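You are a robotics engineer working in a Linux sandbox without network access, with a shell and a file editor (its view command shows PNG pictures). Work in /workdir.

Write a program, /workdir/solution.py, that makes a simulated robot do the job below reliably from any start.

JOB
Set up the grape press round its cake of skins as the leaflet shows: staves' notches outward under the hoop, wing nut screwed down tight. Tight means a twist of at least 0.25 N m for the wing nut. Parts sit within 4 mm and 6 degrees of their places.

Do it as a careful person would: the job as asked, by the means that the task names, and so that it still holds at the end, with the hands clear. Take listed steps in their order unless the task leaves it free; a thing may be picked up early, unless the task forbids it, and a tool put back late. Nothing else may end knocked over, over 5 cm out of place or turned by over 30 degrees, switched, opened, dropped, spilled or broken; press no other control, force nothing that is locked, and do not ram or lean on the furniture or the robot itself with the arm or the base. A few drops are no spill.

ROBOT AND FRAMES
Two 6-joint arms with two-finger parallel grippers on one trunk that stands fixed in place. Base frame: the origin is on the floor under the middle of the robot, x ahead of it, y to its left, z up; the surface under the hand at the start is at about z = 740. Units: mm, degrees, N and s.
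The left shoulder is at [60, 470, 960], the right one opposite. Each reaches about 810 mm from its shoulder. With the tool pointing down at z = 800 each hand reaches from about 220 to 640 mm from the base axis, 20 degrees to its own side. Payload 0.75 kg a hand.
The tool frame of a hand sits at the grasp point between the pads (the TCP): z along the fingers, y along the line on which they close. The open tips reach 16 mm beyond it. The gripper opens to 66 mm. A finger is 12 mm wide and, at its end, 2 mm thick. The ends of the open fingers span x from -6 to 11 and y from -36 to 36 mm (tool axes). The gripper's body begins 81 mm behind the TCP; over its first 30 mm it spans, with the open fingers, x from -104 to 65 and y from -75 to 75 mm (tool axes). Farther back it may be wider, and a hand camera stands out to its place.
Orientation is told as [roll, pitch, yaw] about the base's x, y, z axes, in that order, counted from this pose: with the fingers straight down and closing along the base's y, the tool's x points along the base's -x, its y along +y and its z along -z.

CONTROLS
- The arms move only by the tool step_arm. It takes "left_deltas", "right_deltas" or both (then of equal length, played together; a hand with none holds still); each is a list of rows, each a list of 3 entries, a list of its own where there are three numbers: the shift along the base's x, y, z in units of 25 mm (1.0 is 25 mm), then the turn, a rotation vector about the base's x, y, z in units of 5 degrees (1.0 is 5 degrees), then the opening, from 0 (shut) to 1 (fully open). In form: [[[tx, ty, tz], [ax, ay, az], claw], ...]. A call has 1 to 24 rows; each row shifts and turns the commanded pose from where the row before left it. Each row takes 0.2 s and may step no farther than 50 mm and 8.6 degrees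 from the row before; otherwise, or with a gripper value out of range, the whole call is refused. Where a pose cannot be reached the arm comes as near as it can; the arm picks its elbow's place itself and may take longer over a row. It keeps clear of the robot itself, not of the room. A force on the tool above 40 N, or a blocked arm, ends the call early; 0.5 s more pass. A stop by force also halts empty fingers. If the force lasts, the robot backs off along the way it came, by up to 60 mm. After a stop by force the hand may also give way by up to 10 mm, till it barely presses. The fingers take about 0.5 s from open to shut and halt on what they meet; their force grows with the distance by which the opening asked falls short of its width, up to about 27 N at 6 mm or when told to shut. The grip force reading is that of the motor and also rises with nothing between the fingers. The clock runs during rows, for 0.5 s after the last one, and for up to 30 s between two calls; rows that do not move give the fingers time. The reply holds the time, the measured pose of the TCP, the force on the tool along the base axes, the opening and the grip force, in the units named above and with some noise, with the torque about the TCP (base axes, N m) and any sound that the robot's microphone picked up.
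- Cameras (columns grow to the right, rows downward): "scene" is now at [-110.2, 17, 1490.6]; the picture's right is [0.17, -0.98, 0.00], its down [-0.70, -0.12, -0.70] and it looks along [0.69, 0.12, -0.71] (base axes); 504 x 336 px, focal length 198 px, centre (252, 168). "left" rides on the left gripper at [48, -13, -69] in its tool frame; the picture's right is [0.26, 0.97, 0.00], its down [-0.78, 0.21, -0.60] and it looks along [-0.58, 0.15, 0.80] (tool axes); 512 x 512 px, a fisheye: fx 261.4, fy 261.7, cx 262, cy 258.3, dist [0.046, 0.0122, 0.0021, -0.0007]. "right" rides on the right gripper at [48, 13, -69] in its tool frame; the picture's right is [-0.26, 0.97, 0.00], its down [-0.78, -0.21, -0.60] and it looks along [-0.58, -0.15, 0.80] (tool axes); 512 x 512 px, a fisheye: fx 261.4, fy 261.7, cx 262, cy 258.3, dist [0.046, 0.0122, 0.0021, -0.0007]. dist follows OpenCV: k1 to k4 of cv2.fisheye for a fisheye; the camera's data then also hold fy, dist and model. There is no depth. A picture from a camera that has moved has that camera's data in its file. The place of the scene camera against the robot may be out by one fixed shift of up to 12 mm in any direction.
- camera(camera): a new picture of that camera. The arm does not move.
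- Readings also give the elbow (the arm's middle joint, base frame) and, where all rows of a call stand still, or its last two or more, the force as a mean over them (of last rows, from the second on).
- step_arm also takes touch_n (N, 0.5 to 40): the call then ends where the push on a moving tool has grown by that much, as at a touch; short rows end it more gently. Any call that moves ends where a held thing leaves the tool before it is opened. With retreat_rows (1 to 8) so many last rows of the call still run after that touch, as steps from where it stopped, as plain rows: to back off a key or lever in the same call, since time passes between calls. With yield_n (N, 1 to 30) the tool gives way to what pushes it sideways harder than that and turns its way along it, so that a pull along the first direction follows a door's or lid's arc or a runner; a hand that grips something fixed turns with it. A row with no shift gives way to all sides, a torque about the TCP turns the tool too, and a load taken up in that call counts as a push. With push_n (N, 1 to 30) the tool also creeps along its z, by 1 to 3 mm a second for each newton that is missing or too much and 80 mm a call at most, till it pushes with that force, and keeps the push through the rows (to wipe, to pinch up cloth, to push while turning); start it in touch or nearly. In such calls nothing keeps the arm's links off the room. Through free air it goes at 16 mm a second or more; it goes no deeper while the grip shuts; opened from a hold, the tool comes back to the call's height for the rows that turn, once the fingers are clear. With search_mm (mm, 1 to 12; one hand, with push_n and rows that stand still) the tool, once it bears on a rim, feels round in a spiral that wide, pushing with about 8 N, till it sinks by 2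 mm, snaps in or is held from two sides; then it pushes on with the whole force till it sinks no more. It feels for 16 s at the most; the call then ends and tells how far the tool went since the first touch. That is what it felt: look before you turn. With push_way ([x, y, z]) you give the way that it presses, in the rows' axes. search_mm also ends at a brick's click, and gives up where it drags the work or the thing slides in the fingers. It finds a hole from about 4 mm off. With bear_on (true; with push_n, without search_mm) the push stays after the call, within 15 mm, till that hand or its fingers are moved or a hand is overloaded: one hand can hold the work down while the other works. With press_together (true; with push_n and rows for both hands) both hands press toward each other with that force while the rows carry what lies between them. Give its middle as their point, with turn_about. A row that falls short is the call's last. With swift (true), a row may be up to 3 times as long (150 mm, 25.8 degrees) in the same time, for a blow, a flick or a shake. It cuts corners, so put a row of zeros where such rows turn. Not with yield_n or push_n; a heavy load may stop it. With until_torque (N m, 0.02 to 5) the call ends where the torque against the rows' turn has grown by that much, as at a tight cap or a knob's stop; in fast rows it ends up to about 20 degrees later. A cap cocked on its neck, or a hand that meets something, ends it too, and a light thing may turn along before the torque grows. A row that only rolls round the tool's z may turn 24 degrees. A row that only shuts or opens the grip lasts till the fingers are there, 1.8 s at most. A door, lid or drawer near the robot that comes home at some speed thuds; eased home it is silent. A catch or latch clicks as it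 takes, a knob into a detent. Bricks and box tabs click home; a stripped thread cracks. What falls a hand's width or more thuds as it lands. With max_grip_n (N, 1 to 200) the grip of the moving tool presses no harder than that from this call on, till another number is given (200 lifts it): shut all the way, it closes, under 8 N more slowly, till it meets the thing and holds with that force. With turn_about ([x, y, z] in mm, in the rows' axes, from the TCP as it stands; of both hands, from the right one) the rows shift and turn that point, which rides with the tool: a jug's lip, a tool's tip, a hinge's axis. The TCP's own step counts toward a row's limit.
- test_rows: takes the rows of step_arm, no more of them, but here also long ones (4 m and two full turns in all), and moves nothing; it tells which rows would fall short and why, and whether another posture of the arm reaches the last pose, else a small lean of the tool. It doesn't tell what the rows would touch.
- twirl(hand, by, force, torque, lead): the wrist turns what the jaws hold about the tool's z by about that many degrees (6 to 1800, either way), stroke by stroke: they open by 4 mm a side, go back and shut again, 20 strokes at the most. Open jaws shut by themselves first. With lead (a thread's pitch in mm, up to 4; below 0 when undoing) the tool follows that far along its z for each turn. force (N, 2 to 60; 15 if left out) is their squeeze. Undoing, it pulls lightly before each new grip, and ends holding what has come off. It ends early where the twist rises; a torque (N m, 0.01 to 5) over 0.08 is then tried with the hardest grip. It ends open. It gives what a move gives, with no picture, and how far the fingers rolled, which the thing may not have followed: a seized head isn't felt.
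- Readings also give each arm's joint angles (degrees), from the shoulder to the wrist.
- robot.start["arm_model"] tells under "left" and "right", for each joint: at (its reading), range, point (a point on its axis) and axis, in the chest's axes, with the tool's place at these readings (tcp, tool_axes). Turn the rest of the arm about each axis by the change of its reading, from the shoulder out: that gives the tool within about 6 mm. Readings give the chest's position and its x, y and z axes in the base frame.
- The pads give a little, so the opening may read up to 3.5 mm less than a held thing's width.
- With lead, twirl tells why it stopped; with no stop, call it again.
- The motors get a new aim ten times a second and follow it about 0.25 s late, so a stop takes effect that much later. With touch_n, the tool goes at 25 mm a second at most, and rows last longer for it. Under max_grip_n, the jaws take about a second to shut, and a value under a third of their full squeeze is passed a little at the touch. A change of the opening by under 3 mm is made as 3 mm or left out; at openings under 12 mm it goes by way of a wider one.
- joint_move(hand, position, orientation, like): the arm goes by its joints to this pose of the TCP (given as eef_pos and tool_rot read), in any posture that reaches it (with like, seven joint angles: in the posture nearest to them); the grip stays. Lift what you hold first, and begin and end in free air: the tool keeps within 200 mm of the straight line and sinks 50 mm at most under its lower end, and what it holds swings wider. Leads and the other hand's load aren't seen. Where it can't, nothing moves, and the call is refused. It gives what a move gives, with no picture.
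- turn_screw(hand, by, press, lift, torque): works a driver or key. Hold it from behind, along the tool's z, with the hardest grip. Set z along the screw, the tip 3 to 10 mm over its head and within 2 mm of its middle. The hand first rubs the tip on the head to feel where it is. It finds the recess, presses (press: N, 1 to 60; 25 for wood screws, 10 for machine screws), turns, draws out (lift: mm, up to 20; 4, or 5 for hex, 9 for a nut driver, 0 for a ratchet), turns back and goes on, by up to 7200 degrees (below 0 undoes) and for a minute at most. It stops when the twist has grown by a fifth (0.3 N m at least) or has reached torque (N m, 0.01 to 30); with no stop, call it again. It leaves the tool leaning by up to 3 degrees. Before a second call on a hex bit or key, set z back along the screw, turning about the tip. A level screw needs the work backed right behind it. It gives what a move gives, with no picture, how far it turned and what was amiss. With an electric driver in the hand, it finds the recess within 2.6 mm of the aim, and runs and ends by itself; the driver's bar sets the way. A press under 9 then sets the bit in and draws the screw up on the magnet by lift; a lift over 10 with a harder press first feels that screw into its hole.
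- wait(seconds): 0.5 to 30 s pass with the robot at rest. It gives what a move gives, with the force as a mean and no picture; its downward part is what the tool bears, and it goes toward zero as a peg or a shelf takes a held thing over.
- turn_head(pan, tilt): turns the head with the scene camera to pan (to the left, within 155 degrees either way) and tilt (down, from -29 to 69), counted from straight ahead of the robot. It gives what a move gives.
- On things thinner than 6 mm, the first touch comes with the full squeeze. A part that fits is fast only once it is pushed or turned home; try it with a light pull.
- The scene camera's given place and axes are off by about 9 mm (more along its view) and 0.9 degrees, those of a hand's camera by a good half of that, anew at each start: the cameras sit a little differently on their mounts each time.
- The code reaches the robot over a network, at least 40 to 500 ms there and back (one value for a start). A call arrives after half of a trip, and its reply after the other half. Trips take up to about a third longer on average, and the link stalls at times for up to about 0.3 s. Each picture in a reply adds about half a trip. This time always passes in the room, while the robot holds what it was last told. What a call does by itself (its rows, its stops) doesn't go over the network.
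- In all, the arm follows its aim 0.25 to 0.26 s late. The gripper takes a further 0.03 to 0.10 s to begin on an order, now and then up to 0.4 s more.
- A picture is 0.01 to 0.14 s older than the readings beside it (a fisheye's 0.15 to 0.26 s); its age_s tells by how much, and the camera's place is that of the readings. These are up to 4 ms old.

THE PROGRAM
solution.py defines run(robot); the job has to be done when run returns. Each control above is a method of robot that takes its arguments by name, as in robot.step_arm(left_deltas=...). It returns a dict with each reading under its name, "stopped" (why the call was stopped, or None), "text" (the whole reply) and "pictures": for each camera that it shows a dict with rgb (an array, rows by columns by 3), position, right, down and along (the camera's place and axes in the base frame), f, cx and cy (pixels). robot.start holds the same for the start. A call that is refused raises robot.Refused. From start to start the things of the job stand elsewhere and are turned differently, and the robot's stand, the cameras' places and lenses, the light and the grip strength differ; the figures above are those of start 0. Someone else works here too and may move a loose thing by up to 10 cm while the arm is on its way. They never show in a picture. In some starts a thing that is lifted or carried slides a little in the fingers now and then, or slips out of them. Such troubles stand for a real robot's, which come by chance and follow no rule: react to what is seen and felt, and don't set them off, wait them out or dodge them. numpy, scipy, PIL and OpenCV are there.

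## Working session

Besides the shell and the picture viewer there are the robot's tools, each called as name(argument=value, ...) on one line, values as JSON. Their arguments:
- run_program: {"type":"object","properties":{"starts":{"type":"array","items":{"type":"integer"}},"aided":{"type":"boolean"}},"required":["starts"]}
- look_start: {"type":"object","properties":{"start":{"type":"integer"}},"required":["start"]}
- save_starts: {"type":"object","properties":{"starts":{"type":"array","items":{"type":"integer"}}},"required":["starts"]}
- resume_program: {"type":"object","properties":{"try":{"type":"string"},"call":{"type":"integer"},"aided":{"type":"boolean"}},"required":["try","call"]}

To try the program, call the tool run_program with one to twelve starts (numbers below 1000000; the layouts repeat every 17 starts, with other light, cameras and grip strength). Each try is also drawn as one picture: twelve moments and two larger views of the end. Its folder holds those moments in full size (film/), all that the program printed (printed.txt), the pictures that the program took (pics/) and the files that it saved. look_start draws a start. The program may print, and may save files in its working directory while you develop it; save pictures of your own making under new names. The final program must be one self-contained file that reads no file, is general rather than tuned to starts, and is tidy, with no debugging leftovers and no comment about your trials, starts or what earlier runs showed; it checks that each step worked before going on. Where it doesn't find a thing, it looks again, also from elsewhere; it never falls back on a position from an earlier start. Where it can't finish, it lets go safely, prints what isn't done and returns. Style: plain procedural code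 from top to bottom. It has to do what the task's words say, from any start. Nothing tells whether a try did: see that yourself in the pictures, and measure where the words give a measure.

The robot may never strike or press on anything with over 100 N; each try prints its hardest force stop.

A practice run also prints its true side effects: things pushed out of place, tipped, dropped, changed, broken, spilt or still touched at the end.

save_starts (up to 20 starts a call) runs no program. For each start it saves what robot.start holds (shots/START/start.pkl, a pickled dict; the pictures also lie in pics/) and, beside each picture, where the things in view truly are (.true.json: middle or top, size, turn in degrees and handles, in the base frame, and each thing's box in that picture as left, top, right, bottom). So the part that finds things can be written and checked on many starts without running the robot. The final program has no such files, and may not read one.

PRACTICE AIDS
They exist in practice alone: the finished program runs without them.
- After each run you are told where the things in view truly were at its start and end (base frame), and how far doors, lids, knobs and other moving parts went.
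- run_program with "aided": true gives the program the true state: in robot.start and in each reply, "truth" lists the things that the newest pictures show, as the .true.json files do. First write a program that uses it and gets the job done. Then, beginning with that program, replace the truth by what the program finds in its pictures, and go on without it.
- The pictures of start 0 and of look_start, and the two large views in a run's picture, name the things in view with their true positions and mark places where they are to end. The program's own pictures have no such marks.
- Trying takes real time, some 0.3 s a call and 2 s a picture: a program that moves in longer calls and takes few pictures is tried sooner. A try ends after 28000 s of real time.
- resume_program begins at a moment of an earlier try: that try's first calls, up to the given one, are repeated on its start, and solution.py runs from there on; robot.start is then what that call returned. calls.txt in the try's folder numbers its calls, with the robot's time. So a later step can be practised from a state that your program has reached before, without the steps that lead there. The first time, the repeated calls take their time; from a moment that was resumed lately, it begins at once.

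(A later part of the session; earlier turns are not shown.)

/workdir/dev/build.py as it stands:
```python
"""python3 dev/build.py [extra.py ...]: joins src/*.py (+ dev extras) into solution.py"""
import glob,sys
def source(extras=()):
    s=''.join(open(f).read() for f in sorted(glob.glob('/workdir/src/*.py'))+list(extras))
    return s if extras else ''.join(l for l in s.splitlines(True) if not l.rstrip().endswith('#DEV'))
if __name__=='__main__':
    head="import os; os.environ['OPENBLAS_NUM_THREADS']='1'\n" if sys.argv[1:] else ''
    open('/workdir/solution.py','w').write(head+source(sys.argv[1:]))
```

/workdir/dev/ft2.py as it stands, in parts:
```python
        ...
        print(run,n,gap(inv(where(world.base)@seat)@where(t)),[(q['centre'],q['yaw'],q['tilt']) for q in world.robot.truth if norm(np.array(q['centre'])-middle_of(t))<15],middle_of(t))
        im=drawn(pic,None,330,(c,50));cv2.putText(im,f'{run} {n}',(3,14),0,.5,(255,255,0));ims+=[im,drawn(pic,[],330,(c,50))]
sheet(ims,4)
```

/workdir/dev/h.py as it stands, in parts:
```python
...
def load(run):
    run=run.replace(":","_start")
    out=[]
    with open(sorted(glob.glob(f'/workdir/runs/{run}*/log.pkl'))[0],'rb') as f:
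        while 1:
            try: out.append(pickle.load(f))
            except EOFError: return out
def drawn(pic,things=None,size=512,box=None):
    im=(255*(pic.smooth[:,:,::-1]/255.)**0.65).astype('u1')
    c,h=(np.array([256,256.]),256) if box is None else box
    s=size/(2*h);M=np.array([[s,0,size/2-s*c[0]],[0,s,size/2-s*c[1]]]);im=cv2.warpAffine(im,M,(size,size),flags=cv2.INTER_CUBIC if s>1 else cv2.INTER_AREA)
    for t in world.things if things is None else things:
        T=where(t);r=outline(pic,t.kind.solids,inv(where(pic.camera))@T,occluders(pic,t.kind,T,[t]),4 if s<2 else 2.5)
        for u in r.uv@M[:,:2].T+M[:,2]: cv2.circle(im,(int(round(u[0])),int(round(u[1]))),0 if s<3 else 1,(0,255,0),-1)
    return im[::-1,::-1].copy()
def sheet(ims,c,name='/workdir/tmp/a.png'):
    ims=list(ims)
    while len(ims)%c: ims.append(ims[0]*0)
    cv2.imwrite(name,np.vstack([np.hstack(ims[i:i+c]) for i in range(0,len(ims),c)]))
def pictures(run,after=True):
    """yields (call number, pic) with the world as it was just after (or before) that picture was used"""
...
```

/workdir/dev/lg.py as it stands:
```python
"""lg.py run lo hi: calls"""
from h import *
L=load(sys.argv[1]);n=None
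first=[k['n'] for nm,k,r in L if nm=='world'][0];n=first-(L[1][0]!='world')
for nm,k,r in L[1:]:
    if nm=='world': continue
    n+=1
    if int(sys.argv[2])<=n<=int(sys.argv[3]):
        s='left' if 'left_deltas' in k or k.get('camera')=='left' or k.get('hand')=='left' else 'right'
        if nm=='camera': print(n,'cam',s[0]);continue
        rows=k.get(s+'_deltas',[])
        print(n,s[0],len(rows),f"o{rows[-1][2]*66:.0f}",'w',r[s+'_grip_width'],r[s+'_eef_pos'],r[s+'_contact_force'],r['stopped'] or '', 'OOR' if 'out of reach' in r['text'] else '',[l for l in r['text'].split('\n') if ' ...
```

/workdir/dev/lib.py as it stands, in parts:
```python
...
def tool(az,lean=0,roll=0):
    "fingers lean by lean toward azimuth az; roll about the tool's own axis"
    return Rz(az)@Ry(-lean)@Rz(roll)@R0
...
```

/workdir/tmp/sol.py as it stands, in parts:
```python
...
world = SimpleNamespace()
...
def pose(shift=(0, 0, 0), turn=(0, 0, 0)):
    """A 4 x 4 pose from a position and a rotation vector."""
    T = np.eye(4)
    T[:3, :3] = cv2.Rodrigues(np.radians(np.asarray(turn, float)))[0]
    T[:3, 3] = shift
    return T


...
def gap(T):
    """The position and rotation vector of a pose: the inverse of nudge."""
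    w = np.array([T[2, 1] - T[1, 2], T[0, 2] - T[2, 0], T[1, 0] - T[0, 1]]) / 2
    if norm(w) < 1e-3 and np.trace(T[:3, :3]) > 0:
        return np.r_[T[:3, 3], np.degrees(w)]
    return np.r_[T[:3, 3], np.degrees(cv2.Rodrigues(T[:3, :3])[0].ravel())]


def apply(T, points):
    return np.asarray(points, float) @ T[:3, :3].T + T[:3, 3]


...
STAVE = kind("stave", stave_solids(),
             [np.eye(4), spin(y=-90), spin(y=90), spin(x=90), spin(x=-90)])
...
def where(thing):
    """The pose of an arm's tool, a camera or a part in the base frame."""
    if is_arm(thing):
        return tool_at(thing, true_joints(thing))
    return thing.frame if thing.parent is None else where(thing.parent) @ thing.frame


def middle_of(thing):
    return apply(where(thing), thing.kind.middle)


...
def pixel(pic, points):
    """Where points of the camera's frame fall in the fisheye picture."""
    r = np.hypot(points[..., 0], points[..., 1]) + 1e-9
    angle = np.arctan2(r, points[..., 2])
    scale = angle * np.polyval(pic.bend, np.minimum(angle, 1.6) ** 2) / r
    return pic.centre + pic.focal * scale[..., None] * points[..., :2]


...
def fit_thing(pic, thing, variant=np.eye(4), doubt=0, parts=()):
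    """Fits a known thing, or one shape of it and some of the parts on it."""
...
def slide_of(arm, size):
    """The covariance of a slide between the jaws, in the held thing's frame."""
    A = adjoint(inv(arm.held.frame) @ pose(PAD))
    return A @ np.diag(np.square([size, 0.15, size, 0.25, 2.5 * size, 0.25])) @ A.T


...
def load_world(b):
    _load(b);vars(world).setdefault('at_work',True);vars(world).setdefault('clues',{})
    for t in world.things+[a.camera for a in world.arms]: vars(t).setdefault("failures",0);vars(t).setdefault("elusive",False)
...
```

```bash
cd /workdir/dev; cat > en2.py <<'E'
"""after each stave entry: true height against the estimate, and the merits of slid variants"""
from h import *
import re
for d in sorted(glob.glob('/workdir/runs/0*/out.txt')):
    run=d.split('/')[3]
    if run[:3] not in sys.argv[1:]: continue
    ns={int(l[1:].split()[0]):l for l in open(d) if ' entry ' in l}
    Q=dict(pictures(run,False))
    for n,l in ns.items():
        if n not in Q: continue
        pic=Q[n]();h=pic.arm.held
        if h is None or not world.robot.truth: continue
        m=re.search(r'felt (-?[\d.]+) (\w+) \[(.*)\]$',l.strip());est=float(m[3].split()[2])
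        tr=[q for q in world.robot.truth if 'oak' in q['name'] and norm(np.array(q['centre'])-middle_of(h))<22]
        if not tr: continue
        z=tr[0]['centre'][2]-817
        world.cov[h.at,h.at]+=slide_of(pic.arm,0.8)
        fits=[fit_thing(pic,h,pose((0,0,k))) for k in (0,3,6,9,12)]
        print(run,n,'felt',m[1],'est',est,'true',z,'BIG' if abs(z-est)>3 else '',np.array([f.merit if f else -99 for f in fits]),np.array([gap(inv(inv(where(pic.camera))@where(h))@f.view)[2] if f else -99 for f in fits]),flush=True)
E
(python3 en2.py 034 > ../tmp/en34.txt &  python3 en2.py 037 041 > ../tmp/en37.txt; wait); cat ../tmp/en34.txt ../tmp/en37.txt > ../tmp/en.txt; wc -l ../tmp/en.txt; grep BIG ../tmp/en.txt; awk '{d=$8-$6; s+=d; q+=d*d; n++} END{print s/n, sqrt(q/n)}' ../tmp/en.txt; head -12 ../tmp/en.txt
```

```text
291 ../tmp/en.txt
037_start68 259 felt 3.8 est 1.9 true 5.0 BIG [55.5 59.1 63.2 64.9 71.4] [-1.2  3.8  5.4  9.1 12.4]
037_start76 220 felt 10.5 est 7.7 true 12.0 BIG [26.4 55.7 47.9 43.6 27.6] [-1.4  4.1  5.   9.5 11.2]
037_start76 232 felt 10.8 est 11.4 true 15.0 BIG [49.6 39.1 52.8 53.9 39.4] [ 0.7  2.1  6.5  7.6 12.1]
037_start76 245 felt 3.0 est 1.7 true 6.0 BIG [39.5 35.8 29.8 34.3 23.5] [-0.6  2.8  6.3  9.5 11.9]
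037_start78 150 felt 11.0 est 9.3 true 14.0 BIG [47.  55.5 63.2 58.5 49.4] [-1.2  2.4  4.   5.6 10.4]
037_start78 162 felt 7.3 est 7.1 true 11.0 BIG [48.2 53.6 57.4 54.9 50.8] [ 0.6  2.4  4.7  5.7 11.9]
037_start78 299 felt 5.8 est 4.5 true 15.0 BIG [22.4 23.7 12.9 21.5 16.9] [-0.6  1.7  7.6  9.6 12. ]
041_start85 315 felt 11.1 est 10.7 true 16.0 BIG [69.  68.7 77.8 78.2 74.7] [-0.3  2.5  4.2  6.5 10.4]
041_start85 325 felt 8.8 est 7.2 true 15.0 BIG [70.4 72.1 73.9 84.  82.1] [-1.3  2.5  4.8  6.3  9.3]
-0.198625 1.28702
034_start51 100 felt 0.6 est 0.4 true 0.0  [56.6 52.6 45.1 42.2 46.1] [-0.1 -0.1  6.6  9.7 13.4]
034_start51 133 felt 4.6 est 4.3 true 4.0  [43.7 43.5 21.5 29.1 30.1] [-0.4  0.9  6.5  8.8  9.5]
034_start51 188 felt 4.3 est 2.2 true 3.0  [55.7 56.6 44.5 53.5 50.4] [-0.2  0.2  2.6  9.8 12. ]
034_start51 219 felt 15.9 est 16.4 true 16.0  [70.7 70.9 64.2 63.  61.6] [ 0.4  1.1  5.6  8.4 10.7]
034_start51 228 felt 16.9 est 16.7 true 16.0  [68.2 63.7 64.7 62.8 57.2] [-0.   1.3  5.1  6.8 10.9]
034_start51 240 felt 17.2 est 16.8 true 16.0  [61.8 61.9 64.6 66.  61.6] [-0.5  1.   5.4  6.9  9.5]
034_start51 254 felt 19.3 est 18.0 true 17.0  [69.1 70.  72.4 72.2 50.2] [-1.   1.   4.3  6.8 12.2]
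034_start51 293 felt 0.5 est 0.9 true 0.0  [49.5 48.2 33.7 34.8 34.1] [ 0.1  0.4  5.5 10.5 12.1]
034_start51 326 felt 7.3 est 7.3 true 8.0  [78.4 81.7 78.3 86.1 86.7] [ 0.1  2.2  7.1  9.6 10.6]
034_start51 363 felt 1.1 est 0.5 true 0.0  [79.2 78.3 55.2 50.3 51.1] [-0.1  0.4  4.6  9.  11.4]
034_start51 398 felt 16.4 est 16.4 true 16.0  [115.5 115.5  83.4  68.6  53.3] [ 0.   0.3  3.3  7.5 11.2]
034_start51 409 felt 1.4 est 0.9 true 1.0  [92.9 95.2 73.  57.7 51. ] [ 0.1  0.4  2.5  8.  11.8]
```

```bash
cd /workdir/dev; cat hv.py; python3 hv.py 041:85 290 326; python3 hv.py 037:78 130 163;python3 hv.py 037:78 255 300; python3 hv.py 037:76 195 246
```

```text
"""hv.py run lo hi: held estimate against truth, in the base's axes relative to the press"""
from h import *
for n,get in pictures(sys.argv[1]):
    if int(sys.argv[2])<=n<=int(sys.argv[3]):
        pic=get();t=pic.arm.held
        if t is None: continue
        c=min([x for x in world.robot.truth if NAMES.get(x['name']) is t.kind],key=lambda x:norm(middle_of(t)-x['centre']),default=None)
        b=[x for x in world.robot.truth if x['name']=='press base']
        if c is None: print(n,'-');continue
        T=where(t);G=sway_in_view(t,pic.camera);sd=np.sqrt(np.diag(G@world.cov@G.T))
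        print(n,'est-true',middle_of(t)-c['centre'],'base',where(world.base)[:2,3]-b[0]['centre'][:2] if b else '','tilt',c['tilt'],np.degrees(np.arccos(T[2,2])).round(1),'yaw',wrap(heading(T[:3,0])-c['yaw'],t.kind.turns).round(1),'grip',gap(t.frame@pic.arm.grip.tool)[[0,2,3]],'sd',sd)
303 est-true [ -0.5 -10.8  -6.1] base [-2.9 -8. ] tilt 0 2.7 yaw 3.1 grip [ 2.2  2.7 -1.8] sd [0.3 0.4 0.5 0.4 0.2 0.6]
306 est-true [-1.8 -8.4 -6.2] base [-2.6 -8.1] tilt 3 0.6 yaw 2.3 grip [ 2.5  3.1 -2.1] sd [0.2 0.3 0.5 0.3 0.1 0.4]
309 est-true [-1.8 -8.2 -5.7] base [-2.5 -8.1] tilt 9 7.0 yaw 3.0 grip [ 2.8  2.6 -2.3] sd [0.2 0.3 0.4 0.3 0.1 0.4]
315 est-true [-1.8 -8.2 -5.6] base [-2.3 -8.1] tilt 2 1.8 yaw 3.2 grip [ 3.7  2.5 -2.3] sd [0.2 0.3 0.4 0.3 0.1 0.4]
317 est-true [-2.  -8.6 -6.7] base [-2.2 -8.2] tilt 2 2.0 yaw 3.1 grip [ 4.3  2.7 -2.4] sd [0.2 0.3 0.5 0.3 0.1 0.3]
319 est-true [-1.1 -7.5 -5.7] base [-2.1 -8.2] tilt 8 4.2 yaw 2.7 grip [ 4.2  2.5 -2.5] sd [0.2 0.3 0.4 0.3 0.1 0.3]
131 est-true [ 3.3  1.6 -2.4] base [ 2.  -0.1] tilt 2 0.2 yaw 4.4 grip [ 2.   2.7 -1.7] sd [0.2 0.3 0.4 0.3 0.1 0.3]
134 est-true [ 3.1  0.9 -3.2] base [ 2.1 -0.2] tilt 8 6.9 yaw 4.3 grip [ 2.3  2.8 -1.8] sd [0.2 0.3 0.4 0.3 0.1 0.3]
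140 est-true [ 3.6  0.9 -3.3] base [ 2.3 -0.2] tilt 1 1.1 yaw 4.6 grip [ 2.2  2.8 -1.7] sd [0.2 0.3 0.4 0.3 0.1 0.3]
142 est-true [ 3.6  0.8 -2.9] base [ 2.4 -0.4] tilt 1 0.8 yaw 4.6 grip [ 1.9  2.6 -1.7] sd [0.2 0.3 0.3 0.3 0.1 0.3]
144 est-true [ 3.4  1.2 -2.9] base [ 2.5 -0.5] tilt 6 4.2 yaw 4.8 grip [ 1.9  2.6 -1.7] sd [0.2 0.3 0.3 0.2 0.1 0.3]
150 est-true [ 3.5  1.5 -5. ] base [ 2.5 -0.4] tilt 3 3.1 yaw 3.5 grip [ 1.5  3.6 -1.9] sd [0.2 0.6 0.3 0.4 0.1 0.3]
152 est-true [ 4.2  0.7 -5.2] base [ 2.6 -0.6] tilt 3 1.1 yaw 3.7 grip [ 2.3  4.  -1.9] sd [0.2 0.3 0.3 0.3 0.1 0.3]
154 est-true [ 4.1  0.9 -3.4] base [ 2.5 -0.7] tilt 2 0.5 yaw 4.0 grip [ 1.6  3.5 -2. ] sd [0.2 0.3 0.4 0.3 0.1 0.3]
156 est-true [ 3.3  0.2 -4.1] base [ 2.4 -0.7] tilt 9 7.0 yaw 3.3 grip [ 2.2  3.3 -1.7] sd [0.2 0.3 0.3 0.2 0.1 0.3]
265 est-true [ 0.1  1.4 -0. ] base [1.7 1.1] tilt 0 0.4 yaw 0.4 grip [-0.4  0.1 -0. ] sd [0.2 0.3 0.3 0.2 0.2 0.2]
268 est-true [ 0.4  0.9 -0. ] base [1.2 1.4] tilt 0 0.4 yaw -0.2 grip [-0.5  0.1  0.1] sd [0.2 0.3 0.3 0.2 0.1 0.2]
270 est-true [ 0.8  0.4 -0.2] base [1.2 1.2] tilt 7 7.2 yaw -0.3 grip [-0.4  0.1  0.1] sd [0.2 0.3 0.3 0.2 0.1 0.2]
272 est-true [0.6 0.3 0.7] base [1.2 1.2] tilt 7 7.1 yaw 0.2 grip [-0.4  0.   0.1] sd [0.2 0.3 0.3 0.2 0.1 0.2]
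277 est-true [-0.3 -1.2  1.1] base [1.2 1.2] tilt 4 0.3 yaw 0.2 grip [-0.7 -0.9  1. ] sd [0.2 0.6 0.4 0.4 0.1 0.2]
279 est-true [-1.  -0.9 -0.3] base [1.  1.5] tilt 4 2.7 yaw 0.5 grip [-1.6  0.1  0.6] sd [0.2 0.5 0.4 0.3 0.2 0.2]
281 est-true [-0.2 -0.   0.1] base [1.  1.7] tilt 6 4.9 yaw 0.4 grip [-1.8  0.4  0.6] sd [0.2 0.4 0.3 0.3 0.1 0.2]
286 est-true [-2.5 -4.6 -0. ] base [0.9 1.7] tilt 6 2.2 yaw 0.6 grip [-1.2 -0.2  1.3] sd [0.2 0.5 0.4 0.3 0.1 0.2]
288 est-true [ -0.1   0.2 -10.6] base [0.8 1.8] tilt 5 3.2 yaw -0.5 grip [ 1.5 10.   0.7] sd [0.2 0.4 0.4 0.3 0.2 0.2]
290 est-true [-0.2 -0.6 -9.7] base [0.8 1.8] tilt 2 0.5 yaw -0.2 grip [2.3 9.5 0.4] sd [0.2 0.3 0.4 0.2 0.1 0.2]
293 est-true [ 0.8  0.  -9.4] base [0.5 2. ] tilt 10 7.4 yaw -0.3 grip [2.3 9.5 0.4] sd [0.2 0.3 0.3 0.2 0.1 0.2]
209 est-true [ 6.5 -0.4 -3.2] base [2.1 0.1] tilt 0 0.4 yaw -0.7 grip [-0.9  0.7  0.4] sd [0.2 0.2 0.4 0.2 0.2 0.3]
212 est-true [ 2.8 -0.2  1. ] base [ 2.1 -0.3] tilt 1 0.1 yaw -0.5 grip [-0.9  0.7  0.4] sd [0.2 0.3 0.4 0.2 0.1 0.3]
214 est-true [ 2.  -0.6  0.6] base [ 2.2 -0.4] tilt 7 7.2 yaw -0.9 grip [-0.9  0.5  0.3] sd [0.2 0.3 0.3 0.2 0.1 0.2]
220 est-true [ 3.3 -0.5 -4.8] base [ 2.2 -0.4] tilt 11 9.8 yaw -0.6 grip [-0.1  4.2  1. ] sd [0.2 0.7 0.4 0.5 0.2 0.2]
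222 est-true [ 3.1 -0.5 -3.8] base [ 2.3 -0.5] tilt 10 8.8 yaw -0.9 grip [-0.5  3.8  0.6] sd [0.2 0.3 0.3 0.2 0.1 0.2]
224 est-true [ 3.1 -0.9 -3.5] base [ 2.2 -0. ] tilt 5 4.7 yaw -1.7 grip [-0.6  3.8  0.5] sd [0.2 0.3 0.3 0.2 0.1 0.2]
226 est-true [ 1.7 -0.4 -3.6] base [2.  0.4] tilt 5 4.5 yaw -0.8 grip [-1.   4.1  0.7] sd [0.2 0.3 0.3 0.2 0.1 0.2]
232 est-true [ 1.2 -2.4 -3.4] base [2.  0.3] tilt 2 0.3 yaw -1.9 grip [-1.8  3.7  0.9] sd [0.2 0.3 0.3 0.3 0.1 0.2]
234 est-true [-0.3 -1.6 -3.4] base [1.9 0.5] tilt 2 0.5 yaw -1.1 grip [-1.9  3.8  0.7] sd [0.2 0.3 0.3 0.3 0.1 0.2]
236 est-true [ 1.7 -0.9 -3.8] base [2.  0.1] tilt 3 2.0 yaw -1.0 grip [-1.8  3.8  0.6] sd [0.2 0.2 0.3 0.2 0.1 0.2]
239 est-true [ 2.4 -1.  -2.9] base [ 2.1 -0.1] tilt 8 7.6 yaw -1.0 grip [-1.9  3.6  0.5] sd [0.2 0.3 0.3 0.2 0.1 0.2]
```

```bash
cd /workdir/dev; python3 lg.py 041:85 290 303 | cut -c1-100; cat > ft3.py <<'E'
"""ft3.py half run,n,n ...: the part near the hand, with and without outlines"""
from h import *
ims=[];z=int(sys.argv[1])
for spec in sys.argv[2:]:
    run,*ns=spec.split(',')
    P=dict(pictures(run))
    for n in map(int,ns):
        pic=P[n]();c=pixel(pic,apply(inv(pic.camera.frame),(0,0,25)))
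        im=drawn(pic,None,440,(c,z));cv2.putText(im,f'{run} {n}',(3,14),0,.5,(255,255,0));ims+=[im]
sheet(ims,3)
E
python3 ft3.py 110 041:85,293,296,299,303,306 037:78,131 2>&1 | tail -3
```

```text
290 l 3 o19 w 18.9 [252.5, 456.6, 1090.7] [0.2, -0.6, 0.2]   
291 l 24 o19 w 18.9 [558.5, 185.7, 977.2] [-5.9, 2.4, -0.5]   
292 l 13 o19 w 18.9 [593.8, 88.4, 873.6] [-7.4, 3.7, 0.3]   
293 l 3 o29 w 29.0 [595.0, 87.6, 873.9] [0.7, -0.4, 1.2]   
294 cam l
295 l 3 o29 w 29.0 [590.8, 83.7, 851.5] [1.1, -0.8, 0.6]   
296 cam l
297 l 3 o29 w 29.0 [590.7, 83.7, 834.4] [0.5, -1.6, 3.2]   
298 cam l
299 l 2 o29 w 29.0 [590.3, 84.1, 829.8] [1.0, 0.4, 0.7]   
300 l 3 o0 w 5.9 [591.1, 84.4, 827.3] [6.4, -2.8, 5.5]   
301 l 3 o0 w 5.9 [591.1, 84.3, 827.3] [5.5, -3.4, 4.8]   
302 l 7 o0 w 5.9 [592.9, 85.7, 870.1] [1.6, -0.6, -2.4]   
303 cam l
    pic=P[n]();c=pixel(pic,apply(inv(pic.camera.frame),(0,0,25)))
        ~^^^
KeyError: 293
```

```bash
cd /workdir/dev; python3 lg.py 037:78 120 131 | grep cam; python3 ft3.py 110 041:85,294,298,303,306 037:78,126,131 2>&1 | tail -3
```

```text
121 cam l
123 cam l
128 cam l
131 cam l
    pic=P[n]();c=pixel(pic,apply(inv(pic.camera.frame),(0,0,25)))
        ~^^^
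KeyError: 126
```

```bash
cd /workdir/dev; python3 ft3.py 110 041:85,294,298,303 037:78,121,123,128 2>&1 | tail -3
```

```text
(no output)
```

View /workdir/tmp/a.png

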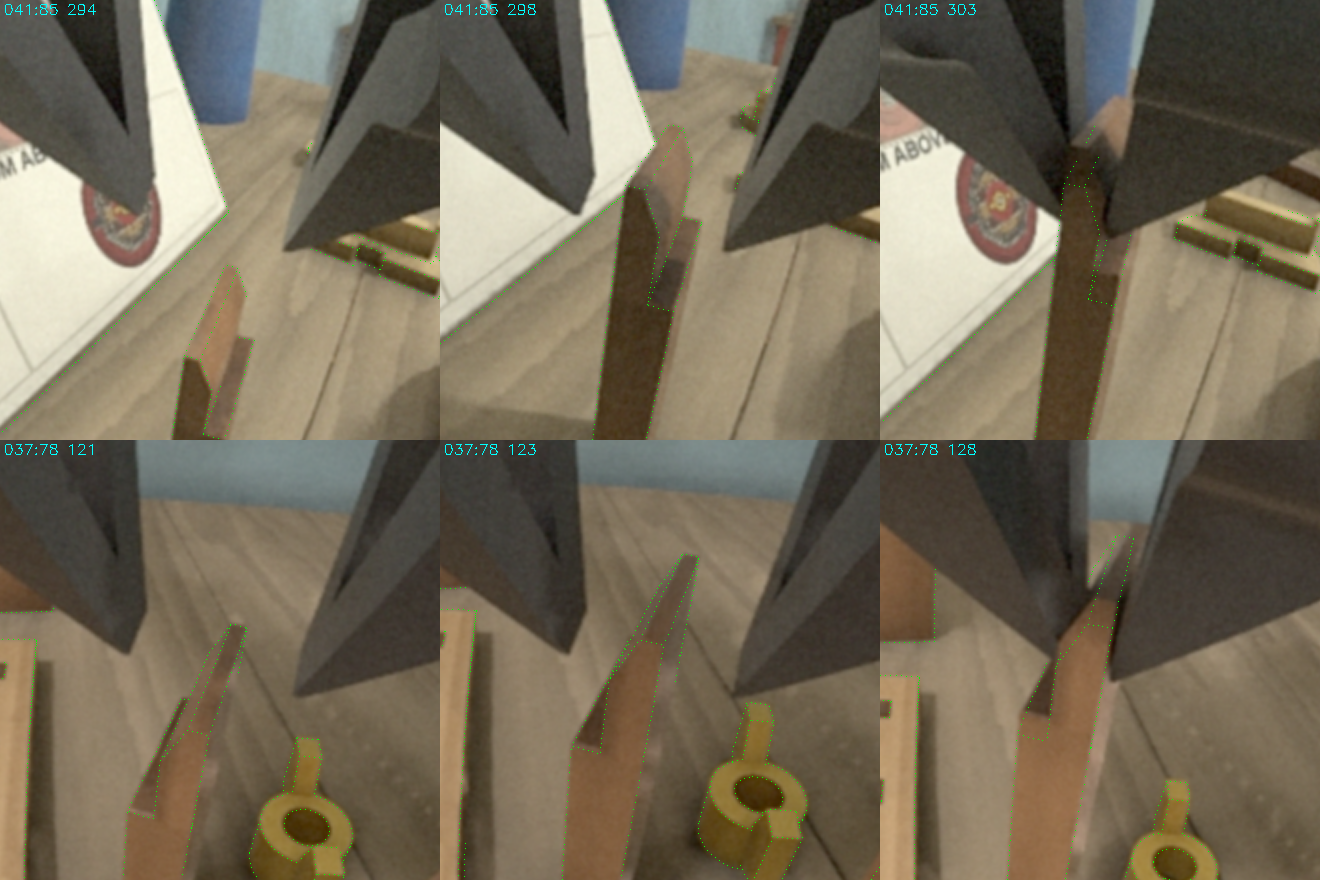

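```bash
cd /workdir/dev; cat > en3.py <<'E'
"""held staves in all pictures: errors and merits of slid variants -> pickle"""
from h import *
out=[]
for d in sorted(glob.glob('/workdir/runs/0*/out.txt')):
    run=d.split('/')[3]
    if run[:3] not in sys.argv[2:]: continue
    ns={int(l[1:].split()[0]) for l in open(d) if ' entry ' in l}
    for n,get in pictures(run,False):
        pic=get();h=pic.arm.held
        if h is None or h.kind is not STAVE or not world.robot.truth or where(h)[2,2]<.9: continue
        tr=[q for q in world.robot.truth if 'oak' in q['name'] and norm(np.array(q['centre'])-middle_of(h))<22]
        if not tr: continue
        near=norm((middle_of(h)-middle_of(world.base))[:2])<100
        world.cov[h.at,h.at]+=slide_of(pic.arm,0.5)
        fits=[fit_thing(pic,h,pose((0,0,k))) for k in (0,-4,4,8)]
        if not all(fits): continue
        err=[apply(where(pic.camera)@f.view,STAVE.middle)[2]-tr[0]['centre'][2] for f in fits]
        out.append((run,n,near,n in ns,middle_of(h)[2]-tr[0]['centre'][2],err,[f.merit for f in fits],[f.edges for f in fits],[f.count for f in fits],[f.fill for f in fits]))
pickle.dump(out,open(sys.argv[1],'wb'))
E
time (python3 en3.py ../tmp/e3a.pkl 034 &  python3 en3.py ../tmp/e3b.pkl 037 041; wait)
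cat > en4.py <<'E'
import pickle,numpy as np
R=pickle.load(open('/workdir/tmp/e3a.pkl','rb'))+pickle.load(open('/workdir/tmp/e3b.pkl','rb'))
for label,sel in (('near free',lambda r:r[2] and not r[3]),('after entry',lambda r:r[3]),('away',lambda r:not r[2])):
    S=[r for r in R if sel(r)];E=np.array([r[5] for r in S]);M=np.array([r[6] for r in S]);G=np.array([r[7] for r in S])
    print(label,len(S),'bad now',(abs(E[:,0])>2.8).sum())
    for nm,V,margins in (('merit',M,(0,2,4,6,8,12)),('edges',G,(0,.02,.04,.06))):
      for m in margins:
        k=(V-m*(np.arange(4)>0)).argmax(1);e=E[np.arange(len(S)),k]
        print('  ',nm,m,'bad',(abs(e)>2.8).sum(),'made bad',((abs(e)>2.8)&(abs(E[:,0])<2)).sum(),'cured',((abs(e)<2)&(abs(E[:,0])>2.8)).sum())
E
python3 en4.py
```

```text
near free 678 bad now 39
   merit 0 bad 43 made bad 21 cured 16
   merit 2 bad 38 made bad 17 cured 15
   merit 4 bad 34 made bad 11 cured 14
   merit 6 bad 32 made bad 9 cured 13
   merit 8 bad 32 made bad 8 cured 12
   merit 12 bad 36 made bad 7 cured 8
   edges 0 bad 34 made bad 10 cured 16
   edges 0.02 bad 31 made bad 6 cured 12
   edges 0.04 bad 31 made bad 5 cured 10
   edges 0.06 bad 35 made bad 2 cured 4
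after entry 291 bad now 8
   merit 0 bad 20 made bad 15 cured 3
   merit 2 bad 17 made bad 12 cured 3
   merit 4 bad 15 made bad 11 cured 3
   merit 6 bad 12 made bad 6 cured 2
   merit 8 bad 10 made bad 3 cured 1
   merit 12 bad 10 made bad 2 cured 0
   edges 0 bad 13 made bad 8 cured 3
   edges 0.02 bad 10 made bad 5 cured 3
   edges 0.04 bad 10 made bad 2 cured 0
   edges 0.06 bad 10 made bad 2 cured 0
away 400 bad now 20
   merit 0 bad 23 made bad 13 cured 10
   merit 2 bad 18 made bad 7 cured 9
   merit 4 bad 19 made bad 7 cured 8
   merit 6 bad 19 made bad 7 cured 8
   merit 8 bad 20 made bad 7 cured 7
   merit 12 bad 19 made bad 3 cured 4
   edges 0 bad 21 made bad 13 cured 11
   edges 0.02 bad 16 made bad 6 cured 10
   edges 0.04 bad 17 made bad 3 cured 6
   edges 0.06 bad 14 made bad 0 cured 6
real	1m32.779s
user	2m35.172s
sys	0m3.875s
```

```bash
cd /workdir/dev; cat > en5.py <<'E'
"""held staves: sequences whose estimate went wrong or that truly slid"""
from h import *
for d in sorted(glob.glob('/workdir/runs/0*/out.txt')):
    run=d.split('/')[3]
    if run[:3] not in sys.argv[1:]: continue
    ns={int(l[1:].split()[0]) for l in open(d) if ' entry ' in l};seq=[];L=load(run)
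    def flush():
        if seq and (max(abs(s[1]) for s in seq if s[4] or 1)>2.8 or max(abs(s[2]-s[1]) for s in seq)>2.5): print(run,seq[0][0],seq[0][5],' '.join(f"{'' if s[4] else '~'}{s[1]:.0f}/{s[2]:.0f}{'*' if s[3] else ''}" for s in seq),flush=True)
        seq.clear()
    for i,(name,k,r) in enumerate(L):
        if name!='camera' or i+1>=len(L) or not L[i+1][2]: continue
        n=L[i-1][1]['n']+1;load_world(L[i-1][2]);reads=[(a.read,a.width) for a in world.arms];load_world(L[i+1][2])
        for a,(rd,w) in zip(world.arms,reads): a.read,a.width=rd,w
        arm=world.arms[k['camera']=='right'];h=arm.held
        if h is None or h.kind is not STAVE or where(h)[2,2]<.9: flush();continue
        tr=[q for q in r.get('truth') or [] if 'oak' in q['name'] and norm(np.array(q['centre'])-middle_of(h))<22]
        if not tr: continue
        nominal=apply(where(arm)@inv(arm.grip.tool),STAVE.middle)
        seq.append((n,middle_of(h)[2]-tr[0]['centre'][2],middle_of(h)[2]-nominal[2],n in ns,norm((middle_of(h)-middle_of(world.base))[:2])<100,(arm.grip.width,round(np.degrees(np.arccos(-arm.grip.tool[2,2]))))))
    flush()
E
python3 en5.py 034 037 041
```

```text
034_start51 209 (7, 35) ~-1/-1 -0/-1 0/-1 0/-0* 0/-0 1/0 1/-0* 1/0 1/0 1/1 1/-0* 0/-0 2/-1 3/-2 1/-3* 1/-3 ~1/-5 ~1/-5
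034_start51 351 (7, 35) ~0/-6 1/-5 1/-5
034_start51 386 (7, 35) ~-4/-4 0/-6 1/-5 0/-5* -1/-5 1/-5
034_start52 170 (7, 0) ~-3/-1 ~-1/-1 ~-1/-1
034_start57 208 (7, 0) ~2/3 ~1/2 ~-1/2
034_start57 268 (7, 25) ~-1/1 ~0/2 ~-1/2
034_start59 46 (7, 45) ~1/-1 0/-3 1/-3
034_start59 74 (7, 30) ~1/0 -0/-2 1/-2
034_start59 456 (7, 25) ~-2/-0 2/-2 1/-2
034_start60 85 (7, 55) ~-2/-2 ~3/-3 ~2/-3
034_start60 181 (7, 35) ~-1/0 -1/-3 1/-3
034_start60 346 (38, 30) ~-3/0 1/1 0/1 0/1 -0/0* 1/1 -0/1 0/1* -0/1 -0/1 0/1 1/1
034_start61 271 (7, 35) ~-3/-3 -1/-2 -1/-1
034_start61 309 (7, 15) ~-0/-2 1/-2 1/-2
034_start62 369 (7, 40) ~-4/-2 -1/1 -0/0 0/0
034_start62 399 (7, 25) ~-1/-0 1/-3 0/-3 -1/-3
034_start63 246 (7, 45) ~-5/-6 ~-3/-5 ~-5/-5
034_start64 149 (7, 30) ~-0/-1 -1/-3 -1/-4 0/-4* 1/-4 1/-4 0/-4 1/-4* 1/-4 ~0/-8 ~0/-8
034_start64 238 (7, 20) ~-1/2 0/3 1/2
034_start67 150 (7, 25) ~3/0 1/0 1/1
037_start68 45 (7, 50) ~1/0 -1/-6 -0/-6
037_start68 79 (7, 30) ~-1/1 -1/-2 1/-2 0/-2 -0/-2* 1/-2 1/-2 -0/-3* 1/-3 0/-3 0/-3 1/-2
037_start68 188 (7, 15) ~-1/1 0/-2 1/-2
037_start68 248 (7, 40) ~-3/-4 -1/-3 -2/-2
037_start69 137 (7, 45) ~-3/-2 1/1 1/1
037_start69 165 (7, 0) ~-3/-2 ~-3/-1 ~-4/-1
037_start69 194 (7, 35) ~-1/-0 1/-0 2/-2 2/-2 1/-2
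037_start69 262 (7, 45) ~-3/-1
037_start69 286 (7, 45) ~-3/-2 ~-1/-1 ~-1/-2
037_start69 313 (7, 35) ~-1/-0 1/-0 1/0 1/0* 1/0 1/0 1/0* 1/0 1/0 1/1 1/0* 1/1 1/-0 2/-0* 1/-1 ~1/-3 ~1/-3
037_start69 444 (38, 40) ~0/-2 1/-2 1/-2
037_start71 247 (38, 30) ~-0/1 -1/2 0/2
037_start72 50 (7, 0) ~1/1 ~-1/1 ~-2/1
037_start72 74 (7, 50) ~0/-4 -0/-4 0/-4
037_start72 402 (7, 40) ~1/1 1/-4 -0/-4
037_start72 431 (7, 40) ~-4/-2 ~-2/-0 ~-2/-0
037_start73 143 (7, 45) ~-4/-2 -3/-2 0/1 -0/1
037_start75 57 (7, 50) ~-2/1 0/1 1/1
037_start75 169 (7, 15) ~-1/1 ~-2/0 ~-2/0
037_start76 119 (7, 35) ~-0/-3 -1/-3 1/-2 1/-2
037_start76 178 (7, 45) ~-4/-4 -1/-1 -0/-0
037_start76 209 (7, 20) ~-3/-0 1/-0 1/-0 -5/-3* -4/-3 -3/-3 -4/-3 -3/-3* -3/-3 -4/-3 -3/-2
037_start76 292 (7, 35) ~-6/-4 -0/0 -0/0 -0/1* 0/1 1/1 0/1 1/1 1/1* 1/1 0/1 1/1
037_start77 81 (7, 55) ~-4/-3 ~-0/1 ~-0/1
037_start77 310 (7, 40) ~-3/1 -1/1 0/2 1/2
037_start78 128 (7, 30) ~-3/-3 -2/-3 -3/-3 -3/-3* -3/-3 -3/-3 -5/-4* -5/-5 -3/-4 -4/-4
037_start78 237 (7, 35) ~-4/-3 -2/-2 -1/-1
037_start78 265 (7, 15) ~-0/-0 -0/-0 -0/-0 1/0 1/1* -0/0 0/-0 -0/1* -11/-11 -10/-11 -9/-10
037_start84 243 (7, 25) ~-1/-0 1/-4 1/-4
041_start85 120 (7, 30) ~-2/-1 -3/-1 0/-0 -0/0
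041_start85 239 (7, 45) ~-2/-2 0/-3 -0/-2 1/-2
041_start85 303 (7, 35) ~-6/-3 -6/-4 -6/-3 -6/-4* -7/-4 -6/-4
041_start85 497 (38, 50) ~3/-0 ~3/-0
041_start87 375 (7, 20) ~-5/-4
```

```bash
cd /workdir; sed -n 345,625p src/d_vision.py
```

```text
                      G @ world.cov @ G.T, [], front=-20) for _ in range(3)]
    absorb(tips, pic.camera, max(fits, key=lambda fit: fit.merit))


# ------------------------------------------------------------------ finding things

CELLS = np.mgrid[200:780:35, -620:621:35, TABLE + 15:TABLE + 16].reshape(3, -1).T
ASKEW = [4, 4, 4, 7, 7, 7]


def unexplained(pic, stuff, leaving):
    """The likeness to a stuff, made neutral where the hand and known things are."""
    image = likeness(pic, stuff, 1).copy()
    to_camera = inv(where(pic.camera))
    scene = [(thing.kind.solids, to_camera @ where(thing)) for thing in world.things
             if not any(thing is other for other in leaving)]
    mask = np.zeros(image.shape, "u1")
    for solids, T in scene + [(pic.hand, inv(pic.camera.frame))]:
        for solid in solids:
            if solid.stuff == "rack" and stuff == "oak":
                continue
            points = apply(T, np.linspace(solid.edges[:, 0], solid.edges[:, 1], 6).reshape(-1, 3))
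            points = points[points[:, 2] > 0]
            if len(points):
                cv2.fillConvexPoly(mask, cv2.convexHull(pixel(pic, points).astype("i4")), 1)
    image[cv2.dilate(mask, np.ones((3, 3))) > 0] = 0.25
    return image


def candidates(pic, sort, rest, area, leaving=()):
    """Places on the table where the colours suggest a thing of this kind."""
    cell = max(3.0, sort.radius / 25)
    xs, ys = np.arange(area[0], area[1], cell), np.arange(area[2], area[3], cell)
    middle = apply(rest, sort.middle) * [1, 1, 0]
    body = apply(rest, sort.marks) - middle
    levels = np.quantile(body[:, 2], [0.15, 0.4, 0.65, 0.9])
    layer_of = np.abs(body[:, 2:] - levels).argmin(1)
    image, to_camera = unexplained(pic, sort.stuff, leaving), inv(where(pic.camera))
    layers = []
    for level in levels:
        grid = np.stack(np.meshgrid(xs, ys, [TABLE + level], indexing="ij"), -1)[:, :, 0]
        uv = pixel(pic, apply(to_camera, grid))
        layers.append(np.where(in_picture(pic, uv), sample(image, uv), 0.1).astype("f4"))
    half = int(sort.radius / cell) + 2
    yaws = np.arange(0, sort.turns, 15)
    scores = np.zeros((len(yaws), len(xs), len(ys)), "f4")
    for score, yaw in zip(scores, yaws):
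        cells = np.round(apply(spin(z=yaw), body)[:, :2] / cell).astype(int) + half
        for k, layer in enumerate(layers):
            kernel = np.zeros((2 * half + 1,) * 2, "f4")
            np.add.at(kernel, tuple(cells[layer_of == k].T), 1 / len(body))
            score += cv2.filter2D(layer, -1, kernel, borderType=cv2.BORDER_CONSTANT)
    best = scores.max(0)
    peaks = np.argwhere((best == cv2.dilate(best, np.ones((9, 9)))) & (best > 0.42))
    return [(best[i, j], pose((xs[i], ys[j], TABLE), (0, 0, yaws[scores[:, i, j].argmax()]))
             @ moved(rest, -middle)) for i, j in peaks]


def best_turn(pic, sort, T, spread, leaving=()):
    """Tries a thing near T at all yaws, and gives the best fit of all."""
    to_camera, others = inv(where(pic.camera)), occluders(pic, sort, T, leaving)
    axis = pose(apply(T, sort.middle))
    step = max(30, sort.turns / 8) if sort.turns > 45 else 15
    tries = []
    for yaw in np.arange(0, sort.turns, step):
        turned = axis @ spin(z=yaw) @ inv(axis) @ T
        cov = upright_spread(sort, turned, np.r_[spread[:5], step / 3]) + 1e-4 * np.eye(6)
        rim = outline(pic, sort.solids, to_camera @ turned, others, 5)
        if len(rim.uv) >= 10:
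            twists = world.dice.standard_normal((300, 6)) @ np.linalg.cholesky(cov).T
            tries.append((contrast(pic, rim, twists, 1.5).max(), turned, cov))
    tries.sort(key=lambda entry: -entry[0])
    fits = [fit_shape(pic, sort.solids, to_camera @ turned, cov, others)
            for _, turned, cov in tries[:4]]
    return max(filter(None, fits), key=lambda fit: fit.merit, default=None)


def clues_in(pic, sort):
    """What a picture tells of a missing thing: the depth of the known scene, the likeness to its
    stuff where no known thing accounts for that, and places where its middle may be."""
    eye = where(pic.camera)
    uv = np.stack(np.meshgrid(*[np.arange(1.5, side, 4) for side in pic.size]), -1)
    rays = sight(pic, uv.reshape(-1, 2))
    table = prism(rect(world.table_edge, *TABLE_AREA[1:]), TABLE - 20, TABLE, "table")
    scene = [(pic.hand, inv(pic.camera.frame)), ([table], inv(eye))]
    scene += [(thing.kind.solids, inv(eye) @ where(thing)) for thing in world.things]
    depth, _, stuff, _ = cast(scene, rays)
    alike = np.isin(stuff, ["", "oak", "dark"] if sort in (STAVE, BLOCK) else ["", sort.stuff])
    alike = cv2.dilate(alike.reshape(uv.shape[:2]).astype("u1"), np.ones((2, 2))) > 0
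    image = np.where(alike | ~in_picture(pic, uv), 0.2, sample(likeness(pic, sort.stuff, 1.5), uv))
    odds = cv2.blur(image, (3, 3)).ravel() ** 4 * (depth > 110) * (depth < range_of(sort)) + 1e-12
    some = world.dice.choice(len(rays), 5000, p=odds / odds.sum())
    far = depth[some] - world.dice.uniform(0, 1, len(some)) ** 2 * sort.radius - 5
    return SimpleNamespace(pic=pic, to_camera=inv(eye), image=image, middles=apply(
        eye, rays[some] * far[:, None]), depth=depth.reshape(image.shape).astype("f4"))


def colour_at(clue, points):
    """The likeness that a picture shows at these points, or a neutral one where they are hidden."""
    local = apply(clue.to_camera, points).astype("f4")
    uv = (pixel(clue.pic, local) - 1.5) / 4
    return np.where(norm(local, axis=-1) < sample(clue.depth, uv) + 4, sample(clue.image, uv), 0.2)


def askew_fits(pic, sort):
    """Fits of a thing that may have fallen anywhere and anyhow, led by the last few pictures."""
    clues = world.clues[sort.name] = world.clues.get(sort.name, [])[-3:] + [clues_in(pic, sort)]
    body = sort.cloud[::len(sort.cloud) // 45] - sort.middle
    shells = np.vstack([body * (1 - 3 / np.ptp(body, 0)), body * (1 + 18 / np.ptp(body, 0))])
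    weights = np.repeat([1, -0.8], len(body)) / len(body)

    def score(middles, turns):
        points = middles[:, None] + shells @ turns.as_matrix().swapaxes(1, 2)
        return sum(colour_at(clue, points) for clue in clues) @ weights

    middles = clues[-1].middles
    turns = Rotation.from_quat(world.dice.normal(size=(len(middles), 4)))
    best = np.argsort(-score(middles, turns))[:30]
    for spread in (10, 7, 5, 3, 2):
        parents = np.repeat(best, 50)
        steps = world.dice.normal(0, spread, (len(parents), 6))
        steps[::50] = 0
        middles = middles[parents] + steps[:, :3]
        turns = Rotation.from_rotvec(np.radians(3 * steps[:, 3:])) * turns[parents]
        scores = score(middles, turns)
        best = scores.reshape(-1, 50).argmax(1) + np.arange(0, len(parents), 50)
    fits = []
    for index in best[np.argsort(-scores[best])[:8]]:
        T = pose(middles[index], np.degrees(turns[index].as_rotvec())) @ pose(-sort.middle)
        fits.append(fit_shape(pic, sort.solids, clues[-1].to_camera @ T,
                              upright_spread(sort, T, ASKEW), occluders(pic, sort, T)))
    return [fit for fit in fits if fit and fit.merit > 30]


def overlaps(sort, T, thing):
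    points = apply(inv(where(thing)) @ T, sort.cloud[::5])
    return (distance_to(thing.kind, points) < 1).mean() > 0.3


def mistaken(pic, sort, T, merit):
    """Whether what was taken for a lying stave fits better as a block, or the other way round."""
    if sort not in (STAVE, BLOCK) or (sort is STAVE and T[2, 2] > 0.9):
        return False
    other, rests = (BLOCK, BLOCK.rests) if sort is STAVE else (STAVE, STAVE.rests[1:])
    shifts = [(apply(T, sort.middle) - apply(rest, other.middle)) * [1, 1, 0] for rest in rests]
    fits = [best_turn(pic, other, moved(rest, shift + TABLE * UP), np.array([6, 6, 2, 0.7, 0.7, 8]))
            for rest, shift in zip(rests, shifts)]
    return any(fit.merit > merit for fit in fits if fit)


def seek(pic, sort, wanted):
    """Adds up to so many new things of this kind that the picture shows."""
    camera, area = where(pic.camera), (world.table_edge, *TABLE_AREA[1:])
    places = sorted(((score - 0.1 * (rest is not sort.rests[0]), T) for rest in sort.rests
                     for score, T in candidates(pic, sort, rest, area)
                     if norm(T[:3, 3] - camera[:3, 3]) < range_of(sort)), key=lambda p: -p[0])
    doubt = max(5, sort.radius / 12)
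    fits = [best_turn(pic, sort, T, np.array([doubt, doubt, 2, 0.7, 0.7, 8]))
            for _, T in places[:2 * wanted + 3]]
    may_have_fallen = world.at_work and sort.grips
    fits += askew_fits(pic, sort) if may_have_fallen else []
    for fit in sorted((fit for fit in fits if convincing(fit, 0.56)), key=lambda fit: -fit.merit):
        T = camera @ fit.view
        on_table = apply(T, sort.middle)[0] > world.table_edge
        free = not any(overlaps(sort, T, thing) for thing in world.things)
        if wanted and on_table and free and not mistaken(pic, sort, T, fit.merit):
            thing = new_thing(sort, T)
            world.things.append(thing)
            if may_have_fallen:
                put(thing, T, None, ASKEW)
            else:
                put(thing, resting(sort, T), None, [1.6 * doubt, 1.6 * doubt, 0.3, 0.2, 0.2, 4])
            if track(pic, thing):
                wanted -= 1
            else:
                world.things.pop()


def range_of(sort):
    """How far off a thing of this kind can still be made out."""
    return 380 + 2.5 * sort.radius + 300 * (sort is JUG)


def nearest_rest(sort, T):
    return max(sort.rests, key=lambda R: R[2, :3] @ T[2, :3])


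def resting(sort, T):
    """The pose nearest to T in which the thing lies squarely on the table."""
    rest = nearest_rest(sort, T)
    level = spin(z=heading((T @ inv(rest))[:3, 0])) @ rest
    shift = apply(T, sort.middle) - apply(level, sort.middle)
    return moved(level, (shift[0], shift[1], TABLE))


def lies_flat(thing):
    """Whether a loose thing lies squarely on the table."""
    T = where(thing)
    off = gap(inv(resting(thing.kind, T) @ pose(thing.kind.middle)) @ T @ pose(thing.kind.middle))
    return norm(off[:3]) < 2.5 and norm(off[3:]) < 4


def find_base(pic):
    """Finds the press base anywhere in the picture, even with an uncalibrated arm."""
    base = world.base
    press = [base] + parts_on(base)
    places = sorted(candidates(pic, BASE, np.eye(4), TABLE_AREA, press), key=lambda p: -p[0])
    fits = [best_turn(pic, BASE, T, np.array([10, 10, 15, 3, 3, 8]), press) for _, T in places[:2]]
    fit = max(filter(convincing, fits), key=lambda fit: fit.merit, default=None)
    if fit is None:
        return False
    T = where(pic.camera) @ fit.view
    yaw = heading((inv(where(base)) @ T)[:3, 0])
    fit.view = fit.view @ spin(z=wrap(yaw, 45) - yaw)
    loosen(base, [50, 50, 0, 0, 0, 10])
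    fit.weight, fit.pull = np.diag([0.1, 0.1, 0.1, 1, 1, 1]), np.zeros(6)
    absorb(base, pic.camera, fit)
    return track(pic, base, parts=parts_on(base))


def note_table_edge(pic):
    """Adds to the evidence for where, ahead of the robot, the table's colour begins."""
    grid = np.moveaxis(np.mgrid[130:430:3, -450:450:10, TABLE:TABLE + 1][..., 0], 0, -1)
    uv = pixel(pic, apply(inv(where(pic.camera)), grid))
    seen = in_picture(pic, uv)
    world.edge_votes += np.array([seen * (sample(likeness(pic, "table"), uv) > 0.5), seen]).sum(2)
    share = world.edge_votes[0] / (world.edge_votes[1] + 20)
    world.table_edge = grid[np.argmax(share > 0.45 * share.max()), 0, 0]


def in_sight(pic, thing, farthest):
    """The share of a thing that the picture should show."""
    T = where(thing)
    points = apply(inv(where(pic.camera)) @ T, thing.kind.cloud[::len(thing.kind.cloud) // 40])
    distance = norm(points, axis=1)
    framed = in_picture(pic, pixel(pic, points)) & (distance < farthest)
    if not framed.any():
        return 0.0
    others = occluders(pic, thing.kind, T, [thing] + parts_on(thing))
    depth = cast(others, points / distance[:, None])[0]
    return (framed & (depth > distance - 3)).mean()


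def things_of(sort):
    return [thing for thing in world.things if thing.kind is sort]


def seated(sort):
    return [part for part in parts_on(world.base) if part.kind is sort]


def loose_parts(sort=None):
    return [thing for thing in world.things
            if thing.kind.grips and thing.parent is None and sort in (None, thing.kind)]


def forget(thing):
    """Gives a thing up as gone. It will be sought first about where it was."""
    world.things = [other for other in world.things if other is not thing]
    world.unseen |= norm((CELLS - middle_of(thing))[:, :2], axis=1) < 170
    world.searched = False


def take_stock(pic):
    """Follows the known things in a picture, drops those that are gone, and seeks the missing."""
    eye = where(pic.camera)[:3, 3]
    for thing in sorted(world.things, key=lambda thing: norm(middle_of(thing) - eye)):
        if thing.kind is BASE or thing.parent is not None:
            continue
        share = in_sight(pic, thing, range_of(thing.kind))
        if share > 0.4 and not track(pic, thing) and share > 0.7:
            thing.misses += 1
        twins = [other for other in things_of(thing.kind) if other is not thing
                 and overlaps(thing.kind, where(thing), other)]
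        if twins or thing.misses >= min(thing.sightings, 2):
            forget(thing)
    note_table_edge(pic)
    for sort, count in STOCK:
        missing = count - sum(thing.sightings > 1 for thing in things_of(sort))
        if missing > 0:
            seek(pic, sort, missing)
```

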